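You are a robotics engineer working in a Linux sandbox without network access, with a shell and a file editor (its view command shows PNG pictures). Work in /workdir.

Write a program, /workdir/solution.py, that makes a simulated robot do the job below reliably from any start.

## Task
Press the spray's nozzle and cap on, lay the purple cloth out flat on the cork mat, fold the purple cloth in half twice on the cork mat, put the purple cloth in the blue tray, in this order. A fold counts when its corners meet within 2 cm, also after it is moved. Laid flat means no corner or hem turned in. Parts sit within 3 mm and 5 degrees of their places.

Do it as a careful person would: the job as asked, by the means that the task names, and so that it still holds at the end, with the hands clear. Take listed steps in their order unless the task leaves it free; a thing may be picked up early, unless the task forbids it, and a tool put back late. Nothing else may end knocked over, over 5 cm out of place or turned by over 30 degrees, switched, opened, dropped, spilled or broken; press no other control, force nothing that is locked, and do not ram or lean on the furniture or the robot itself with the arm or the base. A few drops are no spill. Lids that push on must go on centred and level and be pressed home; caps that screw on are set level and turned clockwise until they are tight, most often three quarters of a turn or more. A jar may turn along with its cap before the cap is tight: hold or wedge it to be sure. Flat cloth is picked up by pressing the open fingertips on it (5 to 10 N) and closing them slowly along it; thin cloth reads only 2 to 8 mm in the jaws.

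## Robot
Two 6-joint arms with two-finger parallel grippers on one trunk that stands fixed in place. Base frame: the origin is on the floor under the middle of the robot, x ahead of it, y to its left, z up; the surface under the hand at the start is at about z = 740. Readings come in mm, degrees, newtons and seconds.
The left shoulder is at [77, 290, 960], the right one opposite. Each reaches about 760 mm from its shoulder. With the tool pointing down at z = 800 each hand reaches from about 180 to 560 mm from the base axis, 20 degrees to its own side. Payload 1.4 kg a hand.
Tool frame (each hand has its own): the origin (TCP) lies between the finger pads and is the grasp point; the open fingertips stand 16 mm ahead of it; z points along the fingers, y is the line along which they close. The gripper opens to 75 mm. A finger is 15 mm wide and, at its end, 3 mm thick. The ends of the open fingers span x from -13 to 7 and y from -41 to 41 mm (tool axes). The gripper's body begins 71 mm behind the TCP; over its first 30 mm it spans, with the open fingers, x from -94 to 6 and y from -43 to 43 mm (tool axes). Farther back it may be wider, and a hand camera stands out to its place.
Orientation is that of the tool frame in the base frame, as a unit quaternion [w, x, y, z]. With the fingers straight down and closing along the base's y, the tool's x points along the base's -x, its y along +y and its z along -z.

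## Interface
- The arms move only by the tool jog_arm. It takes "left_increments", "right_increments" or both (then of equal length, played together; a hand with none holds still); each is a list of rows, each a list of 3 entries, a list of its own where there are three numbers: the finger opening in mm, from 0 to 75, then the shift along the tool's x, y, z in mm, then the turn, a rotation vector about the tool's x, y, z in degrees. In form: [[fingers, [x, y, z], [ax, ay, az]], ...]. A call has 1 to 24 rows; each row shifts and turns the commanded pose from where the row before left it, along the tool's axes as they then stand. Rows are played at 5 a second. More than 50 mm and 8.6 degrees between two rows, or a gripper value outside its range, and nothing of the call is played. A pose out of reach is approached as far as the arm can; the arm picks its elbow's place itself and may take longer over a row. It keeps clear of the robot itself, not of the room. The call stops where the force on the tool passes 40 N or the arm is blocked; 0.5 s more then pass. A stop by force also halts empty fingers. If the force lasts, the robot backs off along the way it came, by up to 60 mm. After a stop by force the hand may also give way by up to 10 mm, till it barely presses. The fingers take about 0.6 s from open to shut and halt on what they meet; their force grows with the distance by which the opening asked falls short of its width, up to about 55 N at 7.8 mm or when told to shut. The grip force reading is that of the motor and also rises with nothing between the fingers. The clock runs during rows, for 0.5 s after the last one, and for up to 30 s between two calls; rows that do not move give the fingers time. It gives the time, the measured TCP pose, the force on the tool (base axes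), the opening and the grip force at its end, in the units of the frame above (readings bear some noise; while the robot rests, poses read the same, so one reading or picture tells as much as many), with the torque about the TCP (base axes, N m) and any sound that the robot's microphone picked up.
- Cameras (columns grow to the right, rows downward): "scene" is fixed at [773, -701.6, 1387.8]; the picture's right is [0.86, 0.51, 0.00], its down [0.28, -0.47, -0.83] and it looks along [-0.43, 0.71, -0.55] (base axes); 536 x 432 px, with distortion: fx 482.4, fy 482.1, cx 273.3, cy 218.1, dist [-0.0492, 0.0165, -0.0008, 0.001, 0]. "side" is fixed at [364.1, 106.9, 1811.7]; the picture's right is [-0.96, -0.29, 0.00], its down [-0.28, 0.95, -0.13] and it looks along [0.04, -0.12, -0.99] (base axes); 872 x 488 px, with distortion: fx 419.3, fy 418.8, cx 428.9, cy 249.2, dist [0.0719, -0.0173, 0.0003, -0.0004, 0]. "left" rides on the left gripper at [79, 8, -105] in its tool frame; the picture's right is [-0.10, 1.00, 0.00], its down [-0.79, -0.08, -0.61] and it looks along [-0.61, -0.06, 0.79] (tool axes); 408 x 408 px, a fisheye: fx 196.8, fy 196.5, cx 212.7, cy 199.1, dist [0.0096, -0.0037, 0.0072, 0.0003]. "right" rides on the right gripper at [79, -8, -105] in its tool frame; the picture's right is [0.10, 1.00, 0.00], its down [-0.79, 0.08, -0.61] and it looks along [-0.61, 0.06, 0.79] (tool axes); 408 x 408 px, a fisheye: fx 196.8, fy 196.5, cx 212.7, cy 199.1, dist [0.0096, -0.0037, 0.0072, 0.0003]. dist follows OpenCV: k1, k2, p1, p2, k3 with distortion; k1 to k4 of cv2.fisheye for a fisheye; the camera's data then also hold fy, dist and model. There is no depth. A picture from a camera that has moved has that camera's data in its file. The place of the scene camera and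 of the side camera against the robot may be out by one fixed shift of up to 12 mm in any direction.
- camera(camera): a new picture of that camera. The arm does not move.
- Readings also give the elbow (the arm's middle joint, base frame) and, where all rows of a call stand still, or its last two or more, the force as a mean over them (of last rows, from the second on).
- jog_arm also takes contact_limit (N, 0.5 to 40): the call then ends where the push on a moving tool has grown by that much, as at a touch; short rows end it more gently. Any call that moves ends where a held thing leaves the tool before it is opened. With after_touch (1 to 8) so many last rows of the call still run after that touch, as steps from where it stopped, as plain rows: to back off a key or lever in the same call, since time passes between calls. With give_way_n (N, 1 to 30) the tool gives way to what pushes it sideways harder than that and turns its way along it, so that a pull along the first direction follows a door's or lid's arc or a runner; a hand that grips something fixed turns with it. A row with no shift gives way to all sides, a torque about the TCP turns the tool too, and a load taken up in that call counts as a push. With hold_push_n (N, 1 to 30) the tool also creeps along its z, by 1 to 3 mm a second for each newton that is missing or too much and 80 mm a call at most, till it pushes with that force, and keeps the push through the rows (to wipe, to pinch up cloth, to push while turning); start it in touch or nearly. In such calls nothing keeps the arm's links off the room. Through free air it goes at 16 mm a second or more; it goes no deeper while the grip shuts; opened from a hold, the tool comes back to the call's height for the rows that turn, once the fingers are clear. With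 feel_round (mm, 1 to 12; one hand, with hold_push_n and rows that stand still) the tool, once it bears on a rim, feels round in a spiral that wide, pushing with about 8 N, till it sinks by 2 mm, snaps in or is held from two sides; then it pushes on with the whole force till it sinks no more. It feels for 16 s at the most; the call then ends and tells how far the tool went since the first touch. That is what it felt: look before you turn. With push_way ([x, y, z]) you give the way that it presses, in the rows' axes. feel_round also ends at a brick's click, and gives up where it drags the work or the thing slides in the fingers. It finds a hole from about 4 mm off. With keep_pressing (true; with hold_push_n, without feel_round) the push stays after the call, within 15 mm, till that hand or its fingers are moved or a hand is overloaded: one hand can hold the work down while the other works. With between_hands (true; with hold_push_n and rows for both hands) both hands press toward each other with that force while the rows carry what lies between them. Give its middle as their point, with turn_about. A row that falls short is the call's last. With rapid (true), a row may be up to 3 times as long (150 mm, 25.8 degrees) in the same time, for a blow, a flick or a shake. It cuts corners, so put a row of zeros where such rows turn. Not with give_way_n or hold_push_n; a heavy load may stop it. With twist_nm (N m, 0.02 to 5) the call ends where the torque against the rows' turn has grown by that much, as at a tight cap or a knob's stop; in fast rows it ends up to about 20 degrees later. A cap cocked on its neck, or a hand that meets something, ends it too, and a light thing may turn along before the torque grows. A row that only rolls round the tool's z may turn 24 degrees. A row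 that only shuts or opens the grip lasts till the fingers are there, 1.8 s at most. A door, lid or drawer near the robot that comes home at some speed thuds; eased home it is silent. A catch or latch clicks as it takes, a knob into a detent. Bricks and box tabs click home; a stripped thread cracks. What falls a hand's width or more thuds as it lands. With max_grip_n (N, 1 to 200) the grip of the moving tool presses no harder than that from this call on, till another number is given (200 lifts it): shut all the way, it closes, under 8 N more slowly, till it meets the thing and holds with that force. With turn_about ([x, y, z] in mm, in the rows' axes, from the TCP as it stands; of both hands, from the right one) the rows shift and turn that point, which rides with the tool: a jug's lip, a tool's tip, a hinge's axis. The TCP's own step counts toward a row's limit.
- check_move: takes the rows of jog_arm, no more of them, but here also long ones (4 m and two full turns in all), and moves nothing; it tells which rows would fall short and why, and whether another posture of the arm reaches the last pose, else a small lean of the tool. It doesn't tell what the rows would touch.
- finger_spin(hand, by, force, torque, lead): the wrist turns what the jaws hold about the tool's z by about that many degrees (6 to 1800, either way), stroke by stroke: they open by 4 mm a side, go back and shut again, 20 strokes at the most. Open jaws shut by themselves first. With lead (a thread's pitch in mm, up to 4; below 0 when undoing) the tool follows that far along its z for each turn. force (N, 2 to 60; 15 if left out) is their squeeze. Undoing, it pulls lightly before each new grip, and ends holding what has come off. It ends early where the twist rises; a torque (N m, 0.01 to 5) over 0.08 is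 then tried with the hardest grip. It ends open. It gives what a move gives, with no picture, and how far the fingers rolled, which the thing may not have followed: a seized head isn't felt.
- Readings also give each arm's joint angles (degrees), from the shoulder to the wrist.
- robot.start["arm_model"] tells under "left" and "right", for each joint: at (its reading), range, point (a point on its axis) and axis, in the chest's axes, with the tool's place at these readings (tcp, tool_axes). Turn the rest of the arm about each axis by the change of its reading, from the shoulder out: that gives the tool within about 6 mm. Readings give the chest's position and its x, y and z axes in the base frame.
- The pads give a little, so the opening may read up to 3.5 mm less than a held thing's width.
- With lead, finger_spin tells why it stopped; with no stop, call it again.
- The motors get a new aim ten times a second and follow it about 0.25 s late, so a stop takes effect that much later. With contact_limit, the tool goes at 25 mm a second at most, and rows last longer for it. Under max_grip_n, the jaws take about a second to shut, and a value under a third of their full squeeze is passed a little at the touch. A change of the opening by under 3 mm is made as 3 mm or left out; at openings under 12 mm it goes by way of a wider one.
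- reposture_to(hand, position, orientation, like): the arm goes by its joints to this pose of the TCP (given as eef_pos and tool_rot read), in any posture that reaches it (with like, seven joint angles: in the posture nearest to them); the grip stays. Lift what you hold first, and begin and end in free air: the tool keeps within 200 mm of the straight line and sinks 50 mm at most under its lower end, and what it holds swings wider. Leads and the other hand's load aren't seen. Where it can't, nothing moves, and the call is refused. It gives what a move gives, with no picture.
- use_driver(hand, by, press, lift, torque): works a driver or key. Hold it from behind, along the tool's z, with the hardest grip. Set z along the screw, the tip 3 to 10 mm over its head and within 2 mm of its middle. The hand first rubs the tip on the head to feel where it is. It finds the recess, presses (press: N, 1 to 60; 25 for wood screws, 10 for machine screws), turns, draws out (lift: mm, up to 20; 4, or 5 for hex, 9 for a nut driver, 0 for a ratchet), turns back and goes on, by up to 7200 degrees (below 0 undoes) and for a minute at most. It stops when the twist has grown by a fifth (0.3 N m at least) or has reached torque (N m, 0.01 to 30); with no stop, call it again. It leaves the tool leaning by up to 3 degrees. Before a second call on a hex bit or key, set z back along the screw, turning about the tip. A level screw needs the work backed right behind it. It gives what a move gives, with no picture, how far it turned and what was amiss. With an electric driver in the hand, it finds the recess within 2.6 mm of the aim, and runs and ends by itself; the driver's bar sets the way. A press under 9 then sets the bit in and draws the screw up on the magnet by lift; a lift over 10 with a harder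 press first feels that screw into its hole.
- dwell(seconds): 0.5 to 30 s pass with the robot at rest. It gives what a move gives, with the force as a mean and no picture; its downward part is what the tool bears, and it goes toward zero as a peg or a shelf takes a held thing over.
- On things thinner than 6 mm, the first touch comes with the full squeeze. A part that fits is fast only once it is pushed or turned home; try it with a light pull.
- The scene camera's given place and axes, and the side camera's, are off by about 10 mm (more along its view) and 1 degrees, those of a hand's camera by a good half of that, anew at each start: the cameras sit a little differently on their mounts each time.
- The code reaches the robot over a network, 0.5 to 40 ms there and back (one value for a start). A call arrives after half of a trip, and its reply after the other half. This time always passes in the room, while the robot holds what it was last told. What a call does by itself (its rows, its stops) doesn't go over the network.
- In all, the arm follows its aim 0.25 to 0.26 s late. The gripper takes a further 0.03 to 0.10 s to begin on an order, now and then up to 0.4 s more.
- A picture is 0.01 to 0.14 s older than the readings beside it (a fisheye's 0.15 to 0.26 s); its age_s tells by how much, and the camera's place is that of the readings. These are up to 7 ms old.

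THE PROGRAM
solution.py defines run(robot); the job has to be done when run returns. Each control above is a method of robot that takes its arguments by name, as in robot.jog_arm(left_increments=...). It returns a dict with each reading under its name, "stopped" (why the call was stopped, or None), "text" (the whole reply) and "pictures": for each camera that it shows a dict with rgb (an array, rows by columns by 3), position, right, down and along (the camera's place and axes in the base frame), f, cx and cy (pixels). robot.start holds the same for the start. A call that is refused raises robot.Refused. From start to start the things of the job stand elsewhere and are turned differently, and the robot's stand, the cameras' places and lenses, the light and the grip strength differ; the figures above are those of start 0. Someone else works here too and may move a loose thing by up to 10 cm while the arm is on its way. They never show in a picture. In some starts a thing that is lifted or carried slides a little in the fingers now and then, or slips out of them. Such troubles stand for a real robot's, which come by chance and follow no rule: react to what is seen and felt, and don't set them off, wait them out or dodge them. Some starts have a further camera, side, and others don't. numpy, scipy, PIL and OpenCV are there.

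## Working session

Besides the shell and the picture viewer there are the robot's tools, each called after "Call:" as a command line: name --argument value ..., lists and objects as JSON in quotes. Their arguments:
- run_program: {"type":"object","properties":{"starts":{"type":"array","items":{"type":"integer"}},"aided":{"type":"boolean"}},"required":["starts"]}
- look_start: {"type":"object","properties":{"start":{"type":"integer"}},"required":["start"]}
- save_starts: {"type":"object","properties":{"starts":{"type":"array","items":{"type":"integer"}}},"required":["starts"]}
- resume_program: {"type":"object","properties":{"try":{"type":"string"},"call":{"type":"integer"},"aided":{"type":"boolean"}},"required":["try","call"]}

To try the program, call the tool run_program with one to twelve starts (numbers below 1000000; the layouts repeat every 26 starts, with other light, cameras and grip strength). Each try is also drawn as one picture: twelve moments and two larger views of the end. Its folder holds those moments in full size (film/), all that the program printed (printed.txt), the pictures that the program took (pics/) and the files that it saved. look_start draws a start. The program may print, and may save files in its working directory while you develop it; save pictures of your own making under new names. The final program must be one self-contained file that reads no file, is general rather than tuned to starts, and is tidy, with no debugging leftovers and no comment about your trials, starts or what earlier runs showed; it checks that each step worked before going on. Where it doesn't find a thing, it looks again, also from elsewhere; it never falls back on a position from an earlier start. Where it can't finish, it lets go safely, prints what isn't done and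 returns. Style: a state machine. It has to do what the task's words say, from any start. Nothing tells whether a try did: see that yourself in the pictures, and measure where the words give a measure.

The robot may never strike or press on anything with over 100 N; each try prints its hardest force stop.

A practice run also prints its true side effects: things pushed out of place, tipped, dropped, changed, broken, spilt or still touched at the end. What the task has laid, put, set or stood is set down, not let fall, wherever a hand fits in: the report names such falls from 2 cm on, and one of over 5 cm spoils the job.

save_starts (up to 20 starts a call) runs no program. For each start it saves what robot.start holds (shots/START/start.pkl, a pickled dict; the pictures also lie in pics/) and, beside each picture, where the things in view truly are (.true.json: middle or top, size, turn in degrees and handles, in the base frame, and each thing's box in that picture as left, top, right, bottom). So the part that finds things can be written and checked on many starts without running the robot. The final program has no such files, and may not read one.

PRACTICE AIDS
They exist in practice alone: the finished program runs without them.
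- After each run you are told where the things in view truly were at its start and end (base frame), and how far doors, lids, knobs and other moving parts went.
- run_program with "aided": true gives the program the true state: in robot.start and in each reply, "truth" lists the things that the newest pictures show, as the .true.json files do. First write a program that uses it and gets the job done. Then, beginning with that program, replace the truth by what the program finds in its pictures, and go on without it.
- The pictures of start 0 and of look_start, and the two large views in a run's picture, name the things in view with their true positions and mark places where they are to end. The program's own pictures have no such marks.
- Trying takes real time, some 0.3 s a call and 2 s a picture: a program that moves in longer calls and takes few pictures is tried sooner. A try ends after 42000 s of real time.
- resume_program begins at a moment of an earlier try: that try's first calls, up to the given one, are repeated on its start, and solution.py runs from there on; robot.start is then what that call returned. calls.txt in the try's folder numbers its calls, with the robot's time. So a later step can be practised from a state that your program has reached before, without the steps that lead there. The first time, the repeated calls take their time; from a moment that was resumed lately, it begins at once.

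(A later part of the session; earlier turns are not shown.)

Call:
run_program --starts '[0,1,2,4,5,6,7,8,9,10,11,13]' --aided true

```text
start 0: the program ran to its end; ended at 622 s after 468 calls; force stops 0; side effects: none; picture: runs/093_start0/film.png
truly, at the start (base frame, mm): screen spray bottle middle [486.0, -245.0, 797.0], turned -74.0 degrees; black spray nozzle middle [389.0, -268.0, 748.0], turned 77.0 degrees; teal spray cap middle [341.0, -250.0, 753.0], turned 71.0 degrees; purple cloth middle [371.0, 322.0, 759.0], its own corners [[451.0, 321.0, 743.0], [423.0, 248.0, 741.0], [302.0, 335.0, 741.0], [381.0, 419.0, 741.0]], 24% lying open; cork mat top [438.0, -20.0, 743.0], turned -90.0 degrees; blue tray top [633.0, 310.0, 744.0], turned -90.0 degrees; new display middle [391.0, -406.0, 755.0], turned -90.0 degrees; cracked display middle [458.0, -557.0, 775.0], turned -90.0 degrees; blue keypad cover middle [458.0, -583.0, 777.0], turned -90.0 degrees; small parts board middle [463.0, -406.0, 746.0], turned -90.0 degrees; red scrap tray middle [463.0, -751.0, 752.0], turned -90.0 degrees
truly, at the end (base frame, mm): screen spray bottle middle [485.0, -245.0, 797.0], turned -74.0 degrees; teal spray cap middle [485.0, -245.0, 850.0], turned 88.0 degrees; purple cloth middle [388.0, -80.0, 751.0], its own corners [[467.0, -173.0, 745.0], [450.0, -169.0, 766.0], [464.0, 56.0, 744.0], [428.0, -178.0, 744.0]], 37% lying open; cork mat top [438.0, -20.0, 743.0], turned -90.0 degrees; blue tray top [633.0, 310.0, 744.0], turned -90.0 degrees; new display middle [391.0, -406.0, 755.0], turned -90.0 degrees; small parts board middle [463.0, -406.0, 746.0], turned -90.0 degrees; blue tray middle [633.0, 310.0, 755.0], turned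 -90.0 degrees

start 1: the program ran to its end; ended at 1010 s after 657 calls; force stops 0; side effects: none; picture: runs/093_start1/film.png
truly, at the start (base frame, mm): screen spray bottle middle [488.0, -296.0, 797.0], turned 156.0 degrees; black spray nozzle middle [517.0, -355.0, 748.0], turned 59.0 degrees; teal spray cap middle [403.0, -334.0, 753.0], turned -171.0 degrees; purple cloth middle [458.0, 277.0, 761.0], its own corners [[535.0, 284.0, 752.0], [497.0, 222.0, 741.0], [389.0, 252.0, 741.0], [397.0, 376.0, 741.0]], 30% lying open; cork mat top [538.0, -70.0, 743.0], turned -90.0 degrees; blue tray top [733.0, 260.0, 744.0], turned -90.0 degrees; new display middle [491.0, -456.0, 755.0], turned -90.0 degrees; cracked display middle [558.0, -607.0, 775.0], turned -90.0 degrees; small parts board middle [563.0, -456.0, 746.0], turned -90.0 degrees; blue keypad cover middle [558.0, -633.0, 777.0], turned -90.0 degrees
truly, at the end (base frame, mm): screen spray bottle middle [489.0, -297.0, 797.0], turned 156.0 degrees; teal spray cap middle [489.0, -297.0, 850.0], turned -99.0 degrees; purple cloth middle [515.0, -70.0, 747.0], its own corners [[641.0, 84.0, 744.0], [405.0, 43.0, 744.0], [389.0, -222.0, 763.0], [612.0, -170.0, 744.0]], 88% lying open; cork mat top [538.0, -70.0, 743.0], turned -90.0 degrees; blue tray top [733.0, 260.0, 744.0], turned -90.0 degrees; new display middle [491.0, -456.0, 755.0], turned -90.0 degrees; small parts board middle [563.0, -456.0, 746.0], turned -90.0 degrees; blue tray middle [733.0, 260.0, 755.0], turned -90.0 degrees; cracked display middle [558.0, -607.0, 775.0], turned -90.0 degrees

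start 2: the program ran to its end; ended at 1015 s after 671 calls; force stops 1, the hardest at 40 N; side effects: none; picture: runs/093_start2/film.png
truly, at the start (base frame, mm): screen spray bottle middle [296.0, -282.0, 797.0], turned -51.0 degrees; black spray nozzle middle [410.0, -270.0, 748.0], turned 41.0 degrees; teal spray cap middle [606.0, -227.0, 753.0], turned -101.0 degrees; purple cloth middle [356.0, 263.0, 757.0], its own corners [[438.0, 274.0, 742.0], [401.0, 203.0, 741.0], [280.0, 263.0, 741.0], [301.0, 387.0, 741.0]], 32% lying open; cork mat top [388.0, -20.0, 743.0], turned -90.0 degrees; blue tray top [583.0, 310.0, 744.0], turned -90.0 degrees; new display middle [341.0, -406.0, 755.0], turned -90.0 degrees; cracked display middle [408.0, -557.0, 775.0], turned -90.0 degrees; blue keypad cover middle [408.0, -583.0, 777.0], turned -90.0 degrees; small parts board middle [413.0, -406.0, 746.0], turned -90.0 degrees; blue tray middle [583.0, 310.0, 755.0], turned -90.0 degrees; red scrap tray middle [413.0, -751.0, 752.0], turned -90.0 degrees; keypad cellphone leaflet middle [647.0, -583.0, 873.0], turned -90.0 degrees
truly, at the end (base frame, mm): screen spray bottle middle [296.0, -281.0, 797.0], turned -51.0 degrees; teal spray cap middle [296.0, -281.0, 850.0], turned 90.0 degrees; purple cloth middle [465.0, -81.0, 753.0], its own corners [[518.0, 72.0, 748.0], [539.0, -69.0, 745.0], [285.0, -98.0, 750.0], [525.0, -186.0, 747.0]], 38% lying open; cork mat top [388.0, -20.0, 743.0], turned -90.0 degrees; blue tray top [583.0, 310.0, 744.0], turned -90.0 degrees; blue tray middle [583.0, 310.0, 755.0], turned -90.0 degrees; small parts board middle [413.0, -406.0, 746.0], turned -90.0 degrees; new display middle [341.0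, -406.0, 755.0], turned -90.0 degrees; cracked display middle [408.0, -557.0, 775.0], turned -90.0 degrees; keypad cellphone leaflet middle [647.0, -583.0, 873.0], turned -90.0 degrees; blue keypad cover middle [408.0, -583.0, 777.0], turned -90.0 degrees

start 4: the program ran to its end; ended at 296 s after 188 calls; force stops 0; side effects: none; picture: runs/093_start4/film.png
truly, at the start (base frame, mm): screen spray bottle middle [515.0, -283.0, 797.0], turned 98.0 degrees; black spray nozzle middle [438.0, -335.0, 748.0], turned 107.0 degrees; teal spray cap middle [590.0, -305.0, 753.0], turned -175.0 degrees; purple cloth middle [493.0, 298.0, 759.0], its own corners [[562.0, 332.0, 746.0], [539.0, 253.0, 741.0], [437.0, 276.0, 741.0], [420.0, 395.0, 741.0]], 26% lying open; cork mat top [538.0, -70.0, 743.0], turned -90.0 degrees; blue tray top [733.0, 260.0, 744.0], turned -90.0 degrees
truly, at the end (base frame, mm): screen spray bottle middle [515.0, -283.0, 797.0], turned 98.0 degrees; black spray nozzle middle [438.0, -335.0, 748.0], turned 107.0 degrees; teal spray cap middle [590.0, -305.0, 753.0], turned -175.0 degrees; purple cloth middle [493.0, 298.0, 759.0], its own corners [[562.0, 332.0, 746.0], [539.0, 253.0, 741.0], [437.0, 276.0, 741.0], [420.0, 395.0, 741.0]], 26% lying open; cork mat top [538.0, -70.0, 743.0], turned -90.0 degrees; blue tray top [733.0, 260.0, 744.0], turned -90.0 degrees; new display middle [491.0, -456.0, 755.0], turned -90.0 degrees; small parts board middle [563.0, -456.0, 746.0], turned -90.0 degrees

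start 5: the program ran to its end; ended at 283 s after 237 calls; force stops 1, the hardest at 49 N; side effects: none; picture: runs/093_start5/film.png
truly, at the start (base frame, mm): screen spray bottle middle [431.0, -272.0, 797.0], turned 127.0 degrees; black spray nozzle middle [368.0, -245.0, 748.0], turned -67.0 degrees; teal spray cap middle [328.0, -317.0, 753.0], turned 93.0 degrees; purple cloth middle [437.0, 316.0, 762.0], its own corners [[512.0, 361.0, 742.0], [512.0, 274.0, 741.0], [378.0, 270.0, 741.0], [401.0, 403.0, 741.0]], 26% lying open; cork mat top [488.0, -20.0, 743.0], turned -90.0 degrees; blue tray top [683.0, 310.0, 744.0], turned -90.0 degrees; new display middle [441.0, -406.0, 755.0], turned -90.0 degrees
truly, at the end (base frame, mm): screen spray bottle middle [431.0, -273.0, 797.0], turned 128.0 degrees; black spray nozzle middle [385.0, -145.0, 750.0], turned -172.0 degrees; teal spray cap middle [328.0, -317.0, 753.0], turned 93.0 degrees; purple cloth middle [437.0, 316.0, 762.0], its own corners [[512.0, 361.0, 742.0], [512.0, 274.0, 741.0], [378.0, 270.0, 741.0], [401.0, 403.0, 741.0]], 26% lying open; cork mat top [488.0, -20.0, 743.0], turned -90.0 degrees; blue tray top [683.0, 310.0, 744.0], turned -90.0 degrees; new display middle [441.0, -406.0, 755.0], turned -90.0 degrees; small parts board middle [513.0, -406.0, 746.0], turned -90.0 degrees

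start 6: the program ran to its end; ended at 637 s after 502 calls; force stops 0; side effects: none; picture: runs/093_start6/film.png
truly, at the start (base frame, mm): screen spray bottle middle [599.0, -309.0, 797.0], turned 13.0 degrees; black spray nozzle middle [357.0, -319.0, 748.0], turned -60.0 degrees; teal spray cap middle [430.0, -328.0, 753.0], turned -111.0 degrees; purple cloth middle [398.0, 292.0, 759.0], its own corners [[478.0, 321.0, 741.0], [451.0, 239.0, 742.0], [314.0, 256.0, 741.0], [339.0, 386.0, 741.0]], 28% lying open; cork mat top [438.0, -70.0, 743.0], turned -90.0 degrees; blue tray top [633.0, 260.0, 744.0], turned -90.0 degrees; new display middle [391.0, -456.0, 755.0], turned -90.0 degrees; cracked display middle [458.0, -607.0, 775.0], turned -90.0 degrees; small parts board middle [463.0, -456.0, 746.0], turned -90.0 degrees; blue keypad cover middle [458.0, -633.0, 777.0], turned -90.0 degrees
truly, at the end (base frame, mm): screen spray bottle middle [600.0, -308.0, 797.0], turned 14.0 degrees; teal spray cap middle [600.0, -308.0, 850.0], turned 101.0 degrees; purple cloth middle [616.0, 255.0, 749.0], its own corners [[686.0, 188.0, 746.0], [678.0, 176.0, 750.0], [693.0, 209.0, 759.0], [691.0, 192.0, 751.0]], 28% lying open; cork mat top [438.0, -70.0, 743.0], turned -90.0 degrees; blue tray top [633.0, 260.0, 744.0], turned -90.0 degrees; new display middle [391.0, -456.0, 755.0], turned -90.0 degrees; small parts board middle [463.0, -456.0, 746.0], turned -90.0 degrees; blue tray middle [633.0, 260.0, 755.0], turned -90.0 degrees; cracked display middle [458.0, -607.0, 775.0], turned -90.0 degrees

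start 7: the program ran to its end; ended at 1046 s after 715 calls; force stops 0; side effects: none; picture: runs/093_start7/film.png
truly, at the start (base frame, mm): screen spray bottle middle [505.0, -296.0, 797.0], turned -22.0 degrees; black spray nozzle middle [681.0, -186.0, 748.0], turned -71.0 degrees; teal spray cap middle [388.0, -263.0, 753.0], turned 121.0 degrees; purple cloth middle [397.0, 373.0, 760.0], its own corners [[476.0, 394.0, 754.0], [451.0, 316.0, 742.0], [315.0, 346.0, 741.0], [345.0, 479.0, 743.0]], 28% lying open; cork mat top [438.0, -20.0, 743.0], turned -90.0 degrees; blue tray top [633.0, 310.0, 744.0], turned -90.0 degrees; new display middle [391.0, -406.0, 755.0], turned -90.0 degrees; cracked display middle [458.0, -557.0, 775.0], turned -90.0 degrees; blue keypad cover middle [458.0, -583.0, 777.0], turned -90.0 degrees; small parts board middle [463.0, -406.0, 746.0], turned -90.0 degrees; blue tray middle [633.0, 310.0, 755.0], turned -90.0 degrees; red scrap tray middle [463.0, -751.0, 752.0], turned -90.0 degrees
truly, at the end (base frame, mm): screen spray bottle middle [504.0, -296.0, 797.0], turned -22.0 degrees; teal spray cap middle [504.0, -296.0, 850.0], turned -4.0 degrees; purple cloth middle [533.0, -81.0, 752.0], its own corners [[568.0, 120.0, 751.0], [413.0, -82.0, 748.0], [548.0, -258.0, 756.0], [428.0, -75.0, 753.0]], 38% lying open; cork mat top [438.0, -20.0, 743.0], turned -90.0 degrees; blue tray top [633.0, 310.0, 744.0], turned -90.0 degrees; blue tray middle [633.0, 310.0, 755.0], turned -90.0 degrees; small parts board middle [463.0, -406.0, 746.0], turned -90.0 degrees; new display middle [391.0, -406.0, 755.0], turned -90.0 degrees; cracked display middle [458.0, -557.0, 775.0], turned -90.0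 degrees; keypad cellphone leaflet middle [697.0, -583.0, 873.0], turned -90.0 degrees; blue keypad cover middle [458.0, -583.0, 777.0], turned -90.0 degrees

start 8: the program ran to its end; ended at 1014 s after 729 calls; force stops 1, the hardest at 50 N; side effects: none; picture: runs/093_start8/film.png
truly, at the start (base frame, mm): screen spray bottle middle [421.0, -311.0, 797.0], turned 146.0 degrees; black spray nozzle middle [319.0, -321.0, 748.0], turned -52.0 degrees; teal spray cap middle [642.0, -341.0, 753.0], turned -154.0 degrees; purple cloth middle [400.0, 219.0, 758.0], its own corners [[483.0, 238.0, 741.0], [443.0, 160.0, 741.0], [324.0, 205.0, 741.0], [348.0, 337.0, 741.0]], 30% lying open; cork mat top [438.0, -70.0, 743.0], turned -90.0 degrees; blue tray top [633.0, 260.0, 744.0], turned -90.0 degrees; new display middle [391.0, -456.0, 755.0], turned -90.0 degrees; cracked display middle [458.0, -607.0, 775.0], turned -90.0 degrees; small parts board middle [463.0, -456.0, 746.0], turned -90.0 degrees; blue keypad cover middle [458.0, -633.0, 777.0], turned -90.0 degrees
truly, at the end (base frame, mm): screen spray bottle middle [419.0, -311.0, 797.0], turned 146.0 degrees; teal spray cap middle [419.0, -311.0, 850.0], turned 133.0 degrees; purple cloth middle [455.0, -75.0, 756.0], its own corners [[431.0, -18.0, 759.0], [432.0, 78.0, 747.0], [429.0, -19.0, 763.0], [432.0, -217.0, 744.0]], 40% lying open; cork mat top [438.0, -70.0, 743.0], turned -90.0 degrees; blue tray top [633.0, 260.0, 744.0], turned -90.0 degrees; new display middle [391.0, -456.0, 755.0], turned -90.0 degrees; small parts board middle [463.0, -456.0, 746.0], turned -90.0 degrees; cracked display middle [458.0, -607.0, 775.0], turned -90.0 degrees; blue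 keypad cover middle [458.0, -633.0, 777.0], turned -90.0 degrees

start 9: the program ran to its end; ended at 1027 s after 740 calls; force stops 0; side effects: none; picture: runs/093_start9/film.png
truly, at the start (base frame, mm): screen spray bottle middle [411.0, -402.0, 797.0], turned 3.0 degrees; black spray nozzle middle [370.0, -285.0, 748.0], turned 41.0 degrees; teal spray cap middle [592.0, -337.0, 753.0], turned -72.0 degrees; purple cloth middle [469.0, 280.0, 760.0], its own corners [[550.0, 273.0, 742.0], [493.0, 208.0, 741.0], [391.0, 303.0, 741.0], [492.0, 371.0, 741.0]], 26% lying open; cork mat top [538.0, -70.0, 743.0], turned -90.0 degrees; blue tray top [733.0, 260.0, 744.0], turned -90.0 degrees; new display middle [491.0, -456.0, 755.0], turned -90.0 degrees; cracked display middle [558.0, -607.0, 775.0], turned -90.0 degrees; blue keypad cover middle [558.0, -633.0, 777.0], turned -90.0 degrees; small parts board middle [563.0, -456.0, 746.0], turned -90.0 degrees
truly, at the end (base frame, mm): screen spray bottle middle [410.0, -401.0, 797.0], turned 3.0 degrees; teal spray cap middle [410.0, -401.0, 850.0], turned -5.0 degrees; purple cloth middle [498.0, -70.0, 747.0], its own corners [[380.0, 37.0, 744.0], [631.0, 84.0, 744.0], [641.0, -207.0, 749.0], [369.0, -204.0, 745.0]], 87% lying open; cork mat top [538.0, -70.0, 743.0], turned -90.0 degrees; blue tray top [733.0, 260.0, 744.0], turned -90.0 degrees; new display middle [491.0, -456.0, 755.0], turned -90.0 degrees; small parts board middle [563.0, -456.0, 746.0], turned -90.0 degrees; blue tray middle [733.0, 260.0, 755.0], turned -90.0 degrees; cracked display middle [558.0, -607.0, 775.0], turned -90.0 degrees

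start 10: the program ran to its end; ended at 1002 s after 658 calls; force stops 0; side effects: none; picture: runs/093_start10/film.png
truly, at the start (base frame, mm): screen spray bottle middle [462.0, -277.0, 797.0], turned -55.0 degrees; black spray nozzle middle [406.0, -268.0, 748.0], turned -148.0 degrees; teal spray cap middle [629.0, -252.0, 753.0], turned 48.0 degrees; purple cloth middle [473.0, 343.0, 759.0], its own corners [[556.0, 360.0, 741.0], [523.0, 282.0, 742.0], [387.0, 318.0, 741.0], [416.0, 461.0, 741.0]], 31% lying open; cork mat top [538.0, -20.0, 743.0], turned -90.0 degrees; blue tray top [733.0, 310.0, 744.0], turned -90.0 degrees; new display middle [491.0, -406.0, 755.0], turned -90.0 degrees; cracked display middle [558.0, -557.0, 775.0], turned -90.0 degrees; blue keypad cover middle [558.0, -583.0, 777.0], turned -90.0 degrees; small parts board middle [563.0, -406.0, 746.0], turned -90.0 degrees
truly, at the end (base frame, mm): screen spray bottle middle [463.0, -277.0, 797.0], turned -55.0 degrees; teal spray cap middle [463.0, -277.0, 850.0], turned 64.0 degrees; purple cloth middle [514.0, -44.0, 746.0], its own corners [[363.0, -183.0, 745.0], [380.0, 95.0, 746.0], [654.0, 83.0, 744.0], [646.0, -192.0, 744.0]], 93% lying open; cork mat top [538.0, -20.0, 743.0], turned -90.0 degrees; blue tray top [733.0, 310.0, 744.0], turned -90.0 degrees; small parts board middle [563.0, -406.0, 746.0], turned -90.0 degrees; blue tray middle [733.0, 310.0, 755.0], turned -90.0 degrees; new display middle [491.0, -406.0, 755.0], turned -90.0 degrees; cracked display middle [558.0, -557.0, 775.0], turned -90.0 degrees; blue keypad cover middle [558.0, -583.0, 777.0], turned -90.0 degrees; keypad cellphone leaflet middle [797.0, -583.0,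 873.0], turned -90.0 degrees

start 11: the program ran to its end; ended at 856 s after 681 calls; force stops 0; side effects: none; picture: runs/093_start11/film.png
truly, at the start (base frame, mm): screen spray bottle middle [593.0, -276.0, 797.0], turned 165.0 degrees; black spray nozzle middle [410.0, -289.0, 748.0], turned -45.0 degrees; teal spray cap middle [365.0, -291.0, 753.0], turned 80.0 degrees; purple cloth middle [426.0, 292.0, 759.0], its own corners [[509.0, 292.0, 741.0], [466.0, 216.0, 741.0], [358.0, 305.0, 741.0], [449.0, 390.0, 741.0]], 27% lying open; cork mat top [488.0, -20.0, 743.0], turned -90.0 degrees; blue tray top [683.0, 310.0, 744.0], turned -90.0 degrees; new display middle [441.0, -406.0, 755.0], turned -90.0 degrees; steel display retainer middle [508.0, -557.0, 775.0], turned -90.0 degrees; cracked display middle [508.0, -557.0, 775.0], turned -90.0 degrees; blue keypad cover middle [508.0, -583.0, 777.0], turned -90.0 degrees; small parts board middle [513.0, -406.0, 746.0], turned -90.0 degrees
truly, at the end (base frame, mm): screen spray bottle middle [520.0, -295.0, 761.0], turned 105.0 degrees; teal spray cap middle [468.0, -309.0, 761.0], turned -75.0 degrees; purple cloth middle [654.0, 318.0, 753.0], its own corners [[699.0, 235.0, 747.0], [709.0, 242.0, 755.0], [708.0, 253.0, 770.0], [673.0, 234.0, 745.0]], 25% lying open; cork mat top [488.0, -20.0, 743.0], turned -90.0 degrees; blue tray top [683.0, 310.0, 744.0], turned -90.0 degrees; blue tray middle [683.0, 310.0, 755.0], turned -90.0 degrees; new display middle [441.0, -406.0, 755.0], turned -90.0 degrees; small parts board middle [513.0, -406.0, 746.0], turned -90.0 degrees; steel display retainer middle [508.0, -557.0, 775.0], turned -90.0 degrees; cracked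 display middle [508.0, -557.0, 775.0], turned -90.0 degrees; blue keypad cover middle [508.0, -583.0, 777.0], turned -90.0 degrees

start 13: the program ran to its end; ended at 934 s after 753 calls; force stops 0; side effects: none; picture: runs/093_start13/film.png
truly, at the start (base frame, mm): screen spray bottle middle [483.0, -340.0, 797.0], turned -126.0 degrees; black spray nozzle middle [547.0, -359.0, 748.0], turned -7.0 degrees; teal spray cap middle [553.0, -301.0, 753.0], turned 38.0 degrees; purple cloth middle [456.0, 293.0, 760.0], its own corners [[522.0, 349.0, 742.0], [541.0, 237.0, 744.0], [377.0, 265.0, 741.0], [452.0, 407.0, 747.0]], 26% lying open; cork mat top [488.0, -70.0, 743.0], turned -90.0 degrees; blue tray top [683.0, 260.0, 744.0], turned -90.0 degrees; new display middle [441.0, -456.0, 755.0], turned -90.0 degrees; cracked display middle [508.0, -607.0, 775.0], turned -90.0 degrees; small parts board middle [513.0, -456.0, 746.0], turned -90.0 degrees; blue keypad cover middle [508.0, -633.0, 777.0], turned -90.0 degrees
truly, at the end (base frame, mm): screen spray bottle middle [481.0, -340.0, 797.0], turned -126.0 degrees; teal spray cap middle [481.0, -340.0, 850.0], turned -130.0 degrees; purple cloth middle [676.0, 260.0, 750.0], its own corners [[753.0, 193.0, 751.0], [749.0, 225.0, 757.0], [736.0, 183.0, 755.0], [747.0, 198.0, 748.0]], 28% lying open; cork mat top [488.0, -70.0, 743.0], turned -90.0 degrees; blue tray top [683.0, 260.0, 744.0], turned -90.0 degrees; new display middle [441.0, -456.0, 755.0], turned -90.0 degrees; small parts board middle [513.0, -456.0, 746.0], turned -90.0 degrees; cracked display middle [508.0, -607.0, 775.0], turned -90.0 degrees
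```

```bash
cd /workdir
for s in 0 1 2 4 5 6 7 8 9 10 11 13; do echo "== $s: $(grep -E 'STATE|FAILED|STOP|PRINT|TRUE look' runs/093_start$s/dev.txt | sed -E 's/^\[[0-9]+\] +//; s/STATE (look_at_cloth|check_[a-z]+|find_parts|locate_tray|calibrate|recover) .*//; s/STATE ([a-z]+)_([a-z]+) ([0-9]+).*/\1/; s/TRUE look ([0-9.]+) .*/\1/; s/FAILED (.{0,45}).*/<\1>/; s/PRINT (.{0,60}).*/{\1}/; s/STOP (.{0,30}).*/!\1!/' | tr '\n' ' ' | sed 's/  */ /g; s/spread/S/g')"; done | cut -c1-900
```

```text
== 0:  inspect take push inspect turn inspect take push 0.24 fetch 0.27 S <the cloth is not where it was seen> 0.27 S 0.48 S !jog_arm stopped in row 11 (lef! 0.83 S 0.97 fold take fold {the second fold's corners do not meet: laying it out again} 
== 1:  inspect take push inspect turn inspect turn inspect take push 0.3 fetch 0.26 S <the cloth is not where it was seen> 0.26 S 0.31 S 0.71 S 0.83 S 0.95 S 0.8 S 0.96 S 0.91 S 0.89 S 0.92 S 0.86 S 
== 2:  inspect take push inspect turn !jog_arm stopped in row 12 (rig! <the cap slipped out of the fingers> inspect turn inspect turn inspect take push 0.32 fetch !jog_arm stopped in row 14 (lef! 0.25 S 0.37 S 0.74 S 0.89 S 0.91 S <the cloth was not carried all the way (it lef> 0.44 S 0.59 S 0.86 S 0.87 fetch 0.39 S 0.3 S !jog_arm stopped in row 14 (lef! 
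== 4:  <the bottle is not to be seen standing on the > <the bottle is not to be seen standing on the > <the bottle is not to be seen standing on the > <the bottle is not to be seen standing on the > <the bottle is not to be seen standing on the > <the bottle is not to be seen standing on the > <the bottle is not to be seen standing on the > <the bottle is not to be seen standing on the > <the bottle is not to be seen standing on the > {Not done: the nozzle is not on, the cap is not on, the cloth} 
== 5:  inspect take push <the bottle is not where it was seen> <the bottle is not to be seen standing on the > <the bottle is not to be seen standing on the > <the bottle is not to be seen standing on the > <the bottle is not to be seen standing on the > <the bottle is not to be seen standing on the > <the bottle is not to be seen standing on the > <the bottle is not to be seen standing on the > <the bottle is not to be seen standing on the > !jog_arm stopped in row 3 (righ! {Not done: the nozzle is not on, the cap is not on, the cloth} 
== 6:  inspect take push inspect turn inspect take push 0.28 fetch 0.42 S <the cloth is not where it was seen> 0.42 S !jog_arm stopped in row 3 (left! <the cloth was not carried all the way (it lef> 0.34 S 0.4 S 0.96 fold take fold stow STATE finish 635.2 {The nozzle and the cap are on, and the cloth lies in the tra} 
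== 7:  inspect take inspect take push inspect turn inspect turn inspect turn inspect take push 0.28 fetch 0.36 S 0.38 S 0.68 S 0.9 S 0.88 S !jog_arm stopped in row 14 (rig! <the cloth was not carried all the way (stoppe> 0.35 S 0.5 S 0.55 S 0.77 fetch 0.37 S 
== 8:  inspect take push inspect turn inspect turn inspect turn inspect turn !jog_arm stopped in row 1 (righ! <the cap slipped out of the fingers> inspect turn inspect take push 0.3 fetch 0.3 S !jog_arm stopped in row 15 (lef! 0.35 S !jog_arm stopped in row 7 (righ! <the cloth was not carried all the way (it lef> 0.43 S 0.76 S 0.93 S 0.93 S 0.89 S 0.84 S !jog_arm stopped in row 2 (left! !jog_arm stopped in row 4 (left! <the cloth was not carried all the way (it lef> 0.84 S !jog_arm stopped in row 1 (left! !jog_arm stopped in row 1 (left! <the cloth was not carried all the way (it lef> 0.84 S !jog_arm stopped in row 1 (left! !jog_arm stopped in row 1 (left! !jog_arm stopped in row 1 (left! !jog_arm stopped in row 1 (left! <the cloth was not carried all the way (it lef> 0.84 fetch 
== 9:  inspect take push inspect turn inspect take push !jog_arm stopped in row 1 (righ! <the bottle is not where it was seen> push <the cap slipped out of the fingers> inspect take push <the cap slipped out of the fingers> inspect turn inspect turn inspect take push 0.26 fetch 0.28 S !jog_arm stopped in row 13 (lef! 0.24 S 0.43 S 0.82 S 0.93 S 0.88 S 0.9 S 0.85 S !jog_arm stopped in row 9 (left! 
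== 10:  inspect take push inspect turn inspect take push !jog_arm stopped in row 5 (righ! <the cap slipped out of the fingers> inspect take push 0.31 fetch 0.39 S 0.47 S 0.41 S 0.46 S 0.94 S 0.95 S 0.93 S 0.86 S 0.96 S 0.88 S 0.9 S 
== 11:  inspect take push inspect turn inspect take push 0.27 fetch 0.31 S 0.3 S 0.68 S 0.9 S 0.96 fold !jog_arm stopped in row 2 (left! take fold stow {the cloth does not lie folded in the tray: laying it out aga} 
== 13:  inspect take push inspect turn inspect turn inspect turn inspect turn inspect take push 0.26 fetch 0.23 S 0.22 S 0.37 S 0.84 S 0.97 fold !jog_arm stopped in row 2 (righ! take fold stow STATE finish 931.8 {The nozzle and the cap are on, and the cloth lies in the tra} 
```

```bash
cd /workdir; cat src/parts.py; head -30 runs/093_start4/dev.txt | cut -c1-200; sed -n '/push_part/,$p' runs/093_start5/dev.txt | head -24 | cut -c1-220
```

```text
# ---------------------------------------------------------------- seeing the spray's parts

def teal(image):
    """How far green and blue stand above red, and the pixels of the label's and cap's colour."""
    red, green, blue = np.moveaxis(image, -1, 0)
    rise = np.minimum(green, blue) - red
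    return rise, (rise > 0.27 * green + 0.012) & (np.abs(blue - green) < 0.6 * rise)


def black(image):
    """How dark each pixel is, and the pixels of the nozzle's colour."""
    return -0.35 * np.minimum(image[..., 0], 1.0), (image.max(-1) < 0.42) & (np.ptp(image, axis=-1) < 0.12)


def at_pixels(image, pixels):
    pixels = pixels.astype(np.float32).reshape(-1, pixels.shape[-2], 2)
    return cv2.remap(image.astype(np.float32), pixels[..., 0], pixels[..., 1], cv2.INTER_CUBIC, borderMode=cv2.BORDER_REPLICATE)


class Cylinder:
    """A round part of one colour, fitted to its outline in any number of views."""

    solid = True

    def __init__(self, centre, axis=UP):
        self.centre, self.axis = np.array(centre, float), axis

    def contour(self, view):
        """Points on the outline, with their outward normals and lengths in the picture."""
        height = (view.origin - self.centre) @ self.axis
        eye = view.origin - self.centre - height * self.axis
        edge, half = np.arccos(self.radius / max(norm(eye), self.radius)), self.length / 2
        upper = 2 * np.pi - edge if self.solid and height > half else -edge
        lower = edge - 2 * np.pi if self.solid and height < -half else edge
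        legs = [(edge, -half, edge, half), (edge, half, upper, half), (-edge, half, -edge, -half), (-edge, -half, lower, -half)]
        angle, offset = np.vstack([np.linspace(leg[:2], leg[2:], 16, endpoint=False) for leg in legs]).T[..., None]
        points = self.centre + offset * self.axis + self.radius * (
            np.cos(angle) * unit(eye) + np.sin(angle) * np.cross(self.axis, unit(eye)))
        pixels = view.project(points)
        normals = (np.roll(pixels, -1, 0) - np.roll(pixels, 1, 0))[:, ::-1] * [0.5, -0.5]
        return points, unit(normals) * np.sign((normals * (pixels - pixels.mean(0))).sum()), norm(normals)

    def scale(self, view):
        return view.focal[0] / norm(self.centre - view.origin)

    def scores(self, view, contrast, shifts, step):
        """How well the outline lies on the colour's edge, for each shift of the part."""
        points, normals, lengths = self.contour(view)
        pixels, reach = view.project(points + shifts[:, None]), 0.8 + step * self.scale(view)
        rise = sum(at_pixels(contrast, pixels - gap * normals) - at_pixels(contrast, pixels + gap * normals)
                   for gap in (reach, 0.45 * reach))
        return np.tanh(np.maximum(rise, 0.0) / 0.5) @ lengths

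    def fit(self, views, steps=(1.0, 0.3, 0.1), ways=np.eye(3)[:2]):
        """Slide the part along some ways, and turn it if it lies on its side, till its outline fits the views."""
        contrasts = [self.colour(view.image)[0] for view in views]
        grid = (np.indices([9] * len(ways)).reshape(len(ways), -1).T - 4) @ np.array(ways)
        grid = grid[np.argsort(norm(grid))]
        for step in steps:
            turns = [0.0] if self.upright else vec(0, -1, 1, -2, 2, -3, 3) * (25.0 if step > 3.0 else 3.0 * step)
            tried = [type(self)(self.centre, rot(2, turn) @ self.axis) for turn in turns]
            scores = np.array([sum(part.scores(view, contrast, grid * step, step) for view, contrast in zip(views, contrasts))
                               for part in tried])
            turn, shift = np.unravel_index(scores.argmax(), scores.shape)
            self.centre, self.axis, self.score = self.centre + grid[shift] * step, tried[turn].axis, scores.max()
        return self

    def agreement(self, view):
        """The share of the outline that has the part's colour inside it and an edge on it."""
        points, normals, lengths = self.contour(view)
        contrast, mask = self.colour(view.image)
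        pixels, gap = view.project(points), 1.0 + 0.8 * self.scale(view)
        inside, outside = pixels - gap * normals, pixels + gap * normals
        good = (at_pixels(contrast, inside) - at_pixels(contrast, outside) > 0.045) & (at_pixels(mask, inside - 0.5 * gap * normals) > 0.5)
        return float((good & view.shows(pixels))[0] @ lengths / lengths.sum())

    @property
    def upright(self):
        return abs(self.axis[2]) > 0.7

    @property
    def height(self):
        """The middle's height over what the part rests on."""
        return self.length / 2 if self.upright else self.radius

    @property
    def post(self):
        radius = self.radius if self.upright else np.hypot(self.radius, self.length / 2)
        return self.centre, radius, self.centre[2] + self.height

    @classmethod
    def rested(cls, views, mat, place, steps):
        """The part near a place on the bench, standing or lying, whichever fits the views better."""
        parts = [cls(place, axis) for axis in cls.attitudes]
        for part in parts:
            for some in (steps[:2], steps[2:]):
                part.centre[2] = mat.ground(part.centre) + part.height
                part.fit(views, some)
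        return max(parts, key=lambda part: part.score * (cls.favour if part.upright else 1.0))

    @classmethod
    def find(cls, views, mat, others=()):
        """The best fit among the patches of the part's colour and size on the bench, or None."""
        found, tried = [], []
        for view in views:
            _, _, stats, middles = cv2.connectedComponentsWithStats(cls.colour(view.image)[1].astype(np.uint8))
            for area, middle in zip(stats[1:, 4], middles[1:]):
                seed = cls(view.on_plane(middle, TABLE_Z + cls(np.zeros(3)).height))
                size = area / seed.scale(view) ** 2 / (2.0 * cls.radius * cls.length)
                if (0.1 < size < 2.5 and area > 12 and mat.near(seed.centre)
                        and all(norm(seed.centre - place) > cls.radius for place in tried)):
                    tried.append(seed.centre)
                    found.append(cls.rested(views, mat, seed.centre, (cls.radius / 3.2, 2.0, 1.0, 0.5)))
        found = [part for part in found if all(norm((part.centre - other.centre)[:2]) > 0.9 * (cls.radius + other.radius) for other in others)]
        support = [np.sort([part.agreement(view) for view in views])[-2:].mean() for part in found]
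        log('   find', cls.__name__, [(p.centre.round(1).tolist(), round(float(s), 2)) for p, s in zip(found, support)])
        return found[int(np.argmax(support))] if found and max(support) > cls.enough else None


class Bottle(Cylinder):
    """The bottle, known by its label."""

    name, radius, length, height, enough = "bottle", 21.2, 60.5, 43.5, 0.42
    colour, attitudes, favour, solid = staticmethod(teal), [UP], 1.0, False

    @property
    def foot(self):
        return self.centre - UP * self.height

    @property
    def post(self):
        return self.centre, self.radius + 1.0, self.foot[2] + 132.0

    def orient(self, views):
        """Find the way that the label faces."""
        normals = along(np.arange(0.0, 360.0, 10.0))
        points = self.centre + normals * self.radius + UP * np.linspace(-26.0, 26.0, 7)[:, None, None]
        votes, seen = 0.0, 0.0
        for view in views:
            facing = np.maximum(normals @ unit(view.origin - self.centre), 0.0) * view.shows(view.project(self.centre))
            votes = votes + facing * (np.minimum(2.0 * at_pixels(teal(view.image)[1], view.project(points)).mean(0), 1.0) - 0.5)
            seen = seen + facing
        self.front = unit(votes / (seen + 0.2) @ normals)


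class Fitting(Cylinder):
    """A part that is pushed on the bottle. Once it is oriented, its axis points out of its open end.

    Heights of its rim on the bottle: near the top (entry), surely on its way (guided) and home (seat).
    The fingertips take it at a height (hold) over its rim."""

    attitudes = [-UP, along(0.0)]

    def orient(self, views):
        """Tell the open end by the shade inside its rim. Returns whether a view showed an end well enough."""
        votes = 0.0
        for view in views:
            eye = unit(view.origin - self.centre)
            facing, near = eye @ self.axis, unit(eye - (eye @ self.axis) * self.axis)
            if abs(facing) * self.scale(view) * self.bore > 0.9 + self.bore / 6 and self.agreement(view) > 0.7:
                face = self.centre + np.sign(facing) * self.axis * self.length / 2
                ring = along(np.arange(0.0, 360.0, 30.0))[:, :2] @ [near, np.cross(self.axis, near)]
                shade, light = (np.median(at_pixels(view.image[..., 1], view.project(face + radius * ring)))
                                for radius in (0.4 * self.bore, self.rim))
                votes += np.sign(facing) * np.clip(0.7 - shade / light, -0.2, 0.2)
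                log('      end', round(facing, 2), round(self.scale(view), 2), round(shade / light, 2))
        self.axis = self.axis * (-1.0 if votes < 0.0 else 1.0)
        return abs(votes) > 0.12 or (self.upright and votes == 0.0)


class Nozzle(Fitting):
    name, radius, length, bore, rim, enough, favour = "nozzle", 7.0, 16.0, 2.5, 4.5, 0.6, 1.08
    entry, guided, seat, hold, grip = 112.0, 109.0, 106.3, 3.5, 55.0
    colour = staticmethod(black)


class Cap(Fitting):
    name, radius, length, bore, rim, enough, favour = "cap", 13.0, 36.0, 12.0, 11.6, 0.65, 1.0
    entry, guided, seat, hold, grip = 116.0, 101.0, 92.0, 16.0, 30.0
    colour = staticmethod(teal)
[0] STATE calibrate 0
[44] STATE find_parts 50.0
[54]    find Bottle [([510.7, -267.4, 783.5], 0.35), ([585.1, -287.3, 783.5], 0.39), ([585.4, -286.8, 783.5], 0.4)]
[54]    find Cap [([514.0, -263.6, 753.0], 0.43), ([585.5, -290.8, 753.0], 0.99)]
[54]    find Nozzle [([433.9, -320.6, 748.0], 1.0), ([325.4, -426.1, 747.0], 0.26), ([321.8, -453.6, 748.0], 0.45)]
[57]    find Bottle [([510.2, -267.9, 783.5], 0.35), ([585.1, -286.9, 783.5], 0.4), ([584.9, -287.3, 783.5], 0.4)]
[57]    find Cap [([512.0, -257.5, 753.0], 0.17), ([585.5, -290.8, 753.0], 0.99), ([511.7, -257.5, 753.0], 0.18), ([585.9, -290.8, 753.0], 0.98)]
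[57]    find Nozzle [([433.9, -320.6, 748.0], 1.0), ([325.4, -426.1, 747.0], 0.26), ([321.8, -453.6, 748.0], 0.45), ([494.9, -450.9, 748.0], 0.47)]
[57]    find Bottle [([510.2, -267.9, 783.5], 0.35), ([585.1, -286.9, 783.5], 0.4), ([584.9, -287.3, 783.5], 0.4)]
[57]    find Cap [([512.0, -257.5, 753.0], 0.17), ([585.5, -290.8, 753.0], 0.99), ([511.7, -257.5, 753.0], 0.18), ([585.9, -290.8, 753.0], 0.98)]
[57]    find Nozzle [([433.9, -320.6, 748.0], 1.0), ([325.4, -426.1, 747.0], 0.26), ([321.8, -453.6, 748.0], 0.45), ([494.9, -450.9, 748.0], 0.47)]
[60]    find Bottle [([510.2, -267.9, 783.5], 0.35), ([585.1, -286.9, 783.5], 0.4), ([584.9, -287.3, 783.5], 0.4)]
[60]    find Cap [([532.7, -257.0, 753.0], 0.12), ([585.5, -290.8, 753.0], 0.99), ([534.4, -257.0, 753.0], 0.13), ([585.9, -290.8, 753.0], 0.98)]
[60]    find Nozzle [([433.9, -320.6, 748.0], 1.0), ([324.7, -426.3, 747.0], 0.35), ([321.9, -453.6, 748.0], 0.45), ([494.4, -450.9, 748.0], 0.47)]
[60]     found [('bottle', [510.8, -268.4, 797.0], 98.0, 0), ('nozzle', [433.7, -320.2, 748.0], 107.0, 0), ('cap', [585.8, -290.5, 753.0], -175.0, 90)]
[60] FAILED the bottle is not to be seen standing on the bench
[60] STATE recover 73.4
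[60] STATE find_parts 73.4
[70]    find Bottle [([510.3, -267.8, 783.5], 0.37), ([588.1, -285.9, 783.5], 0.37), ([588.1, -285.7, 783.5], 0.37)]
[70]    find Cap [([514.0, -263.9, 753.0], 0.43), ([586.0, -290.9, 753.0], 0.98)]
[70]    find Nozzle [([433.9, -320.9, 748.0], 1.0), ([323.6, -450.4, 748.0], 0.44)]
[73]    find Bottle [([510.3, -267.8, 783.5], 0.37), ([588.1, -286.0, 783.5], 0.37), ([588.1, -285.7, 783.5], 0.37)]
[73]    find Cap [([515.0, -257.9, 753.0], 0.18), ([585.5, -290.9, 753.0], 0.99), ([513.8, -257.4, 753.0], 0.14), ([585.8, -290.6, 753.0], 0.99)]
[73]    find Nozzle [([433.9, -320.4, 748.0], 1.0), ([323.6, -450.4, 748.0], 0.44), ([494.9, -451.0, 748.0], 0.46), ([519.0, -254.2, 748.0], 0.11)]
[73]    find Bottle [([510.3, -267.8, 783.5], 0.37), ([588.1, -286.0, 783.5], 0.37), ([588.1, -285.7, 783.5], 0.37)]
[73]    find Cap [([515.0, -257.9, 753.0], 0.18), ([585.5, -290.9, 753.0], 0.99), ([513.8, -257.4, 753.0], 0.14), ([585.8, -290.6, 753.0], 0.99)]
[73]    find Nozzle [([433.9, -320.4, 748.0], 1.0), ([323.6, -450.4, 748.0], 0.44), ([494.9, -451.0, 748.0], 0.46), ([519.0, -254.2, 748.0], 0.11)]
[76]    find Bottle [([510.3, -267.8, 783.5], 0.37), ([588.1, -286.0, 783.5], 0.37), ([588.1, -285.7, 783.5], 0.37)]
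[76]    find Cap [([531.8, -256.8, 753.0], 0.14), ([585.5, -290.9, 753.0], 0.99), ([532.1, -256.9, 753.0], 0.13), ([585.8, -290.6, 753.0], 0.99)]
[76]    find Nozzle [([433.9, -320.4, 748.0], 1.0), ([325.3, -447.2, 747.0], 0.31), ([494.9, -451.0, 748.0], 0.48), ([519.0, -254.2, 748.0], 0.11)]
[95] STATE push_part 121.5
[95]    push (5, 10) 45.09
[99]       close bottle [ 430.7 -261.   783.5] 0.03 True
[99] FAILED the bottle is not where it was seen
[99] STATE recover 127.7
[99] STATE find_parts 127.7
[109]    find Bottle [([430.2, -260.4, 783.5], 0.26), ([318.2, -305.1, 783.5], 0.34), ([318.3, -305.1, 783.5], 0.35)]
[109]    find Cap [([442.8, -255.9, 753.0], 0.23), ([326.2, -303.8, 753.0], 0.99), ([433.0, -258.4, 753.0], 0.32)]
[112]    find Bottle [([429.7, -260.4, 783.5], 0.39), ([318.0, -306.2, 783.5], 0.37), ([317.8, -306.1, 783.5], 0.37), ([444.8, -214.4, 783.5], 0.0)]
[112]    find Cap [([434.1, -256.9, 753.0], 0.47), ([326.2, -303.8, 753.0], 1.0), ([434.5, -256.9, 753.0], 0.47)]
[112]    find Bottle [([429.7, -260.4, 783.5], 0.39), ([318.0, -306.2, 783.5], 0.37), ([317.8, -306.1, 783.5], 0.37), ([444.8, -214.4, 783.5], 0.0)]
[112]    find Cap [([434.1, -256.9, 753.0], 0.47), ([326.2, -303.8, 753.0], 1.0), ([434.5, -256.9, 753.0], 0.47)]
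[115]    find Bottle [([430.2, -260.4, 783.5], 0.39), ([318.0, -307.2, 783.5], 0.37), ([317.8, -307.1, 783.5], 0.38), ([444.3, -213.9, 783.5], 0.0)]
[115]    find Cap [([434.1, -257.4, 753.0], 0.47), ([326.2, -303.8, 753.0], 1.0), ([434.4, -257.4, 753.0], 0.44), ([434.0, -257.5, 753.0], 0.47)]
[115]     found [('bottle', [430.3, -258.8, 797.0], 127.0, 0), ('nozzle', [347.7, -140.6, 972.0], 109.0, 24), ('cap', [327.2, -303.5, 753.0], 93.0, 90)]
[115] FAILED the bottle is not to be seen standing on the bench
[115] STATE recover 144.1
[115] STATE find_parts 144.1
[125]    find Bottle [([430.3, -260.4, 783.5], 0.24), ([317.7, -302.4, 783.5], 0.37), ([318.0, -302.3, 783.5], 0.37)]
[125]    find Cap [([439.9, -258.0, 758.0], 0.31), ([326.2, -304.1, 753.0], 1.0), ([439.9, -258.1, 758.0], 0.32)]
[128]    find Bottle [([430.3, -260.4, 783.5], 0.38), ([318.1, -306.5, 783.5], 0.36), ([318.0, -306.3, 783.5], 0.36), ([440.1, -212.9, 783.5], 0.01)]
[128]    find Cap [([434.8, -256.4, 753.0], 0.5), ([326.2, -303.6, 753.0], 0.99), ([435.3, -257.5, 753.0], 0.45)]
[128]    find Bottle [([430.3, -260.4, 783.5], 0.38), ([318.1, -306.5, 783.5], 0.36), ([318.0, -306.3, 783.5], 0.36), ([440.1, -212.9, 783.5], 0.01)]
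[128]    find Cap [([434.8, -256.4, 753.0], 0.5), ([326.2, -303.6, 753.0], 0.99), ([435.3, -257.5, 753.0], 0.45)]
```

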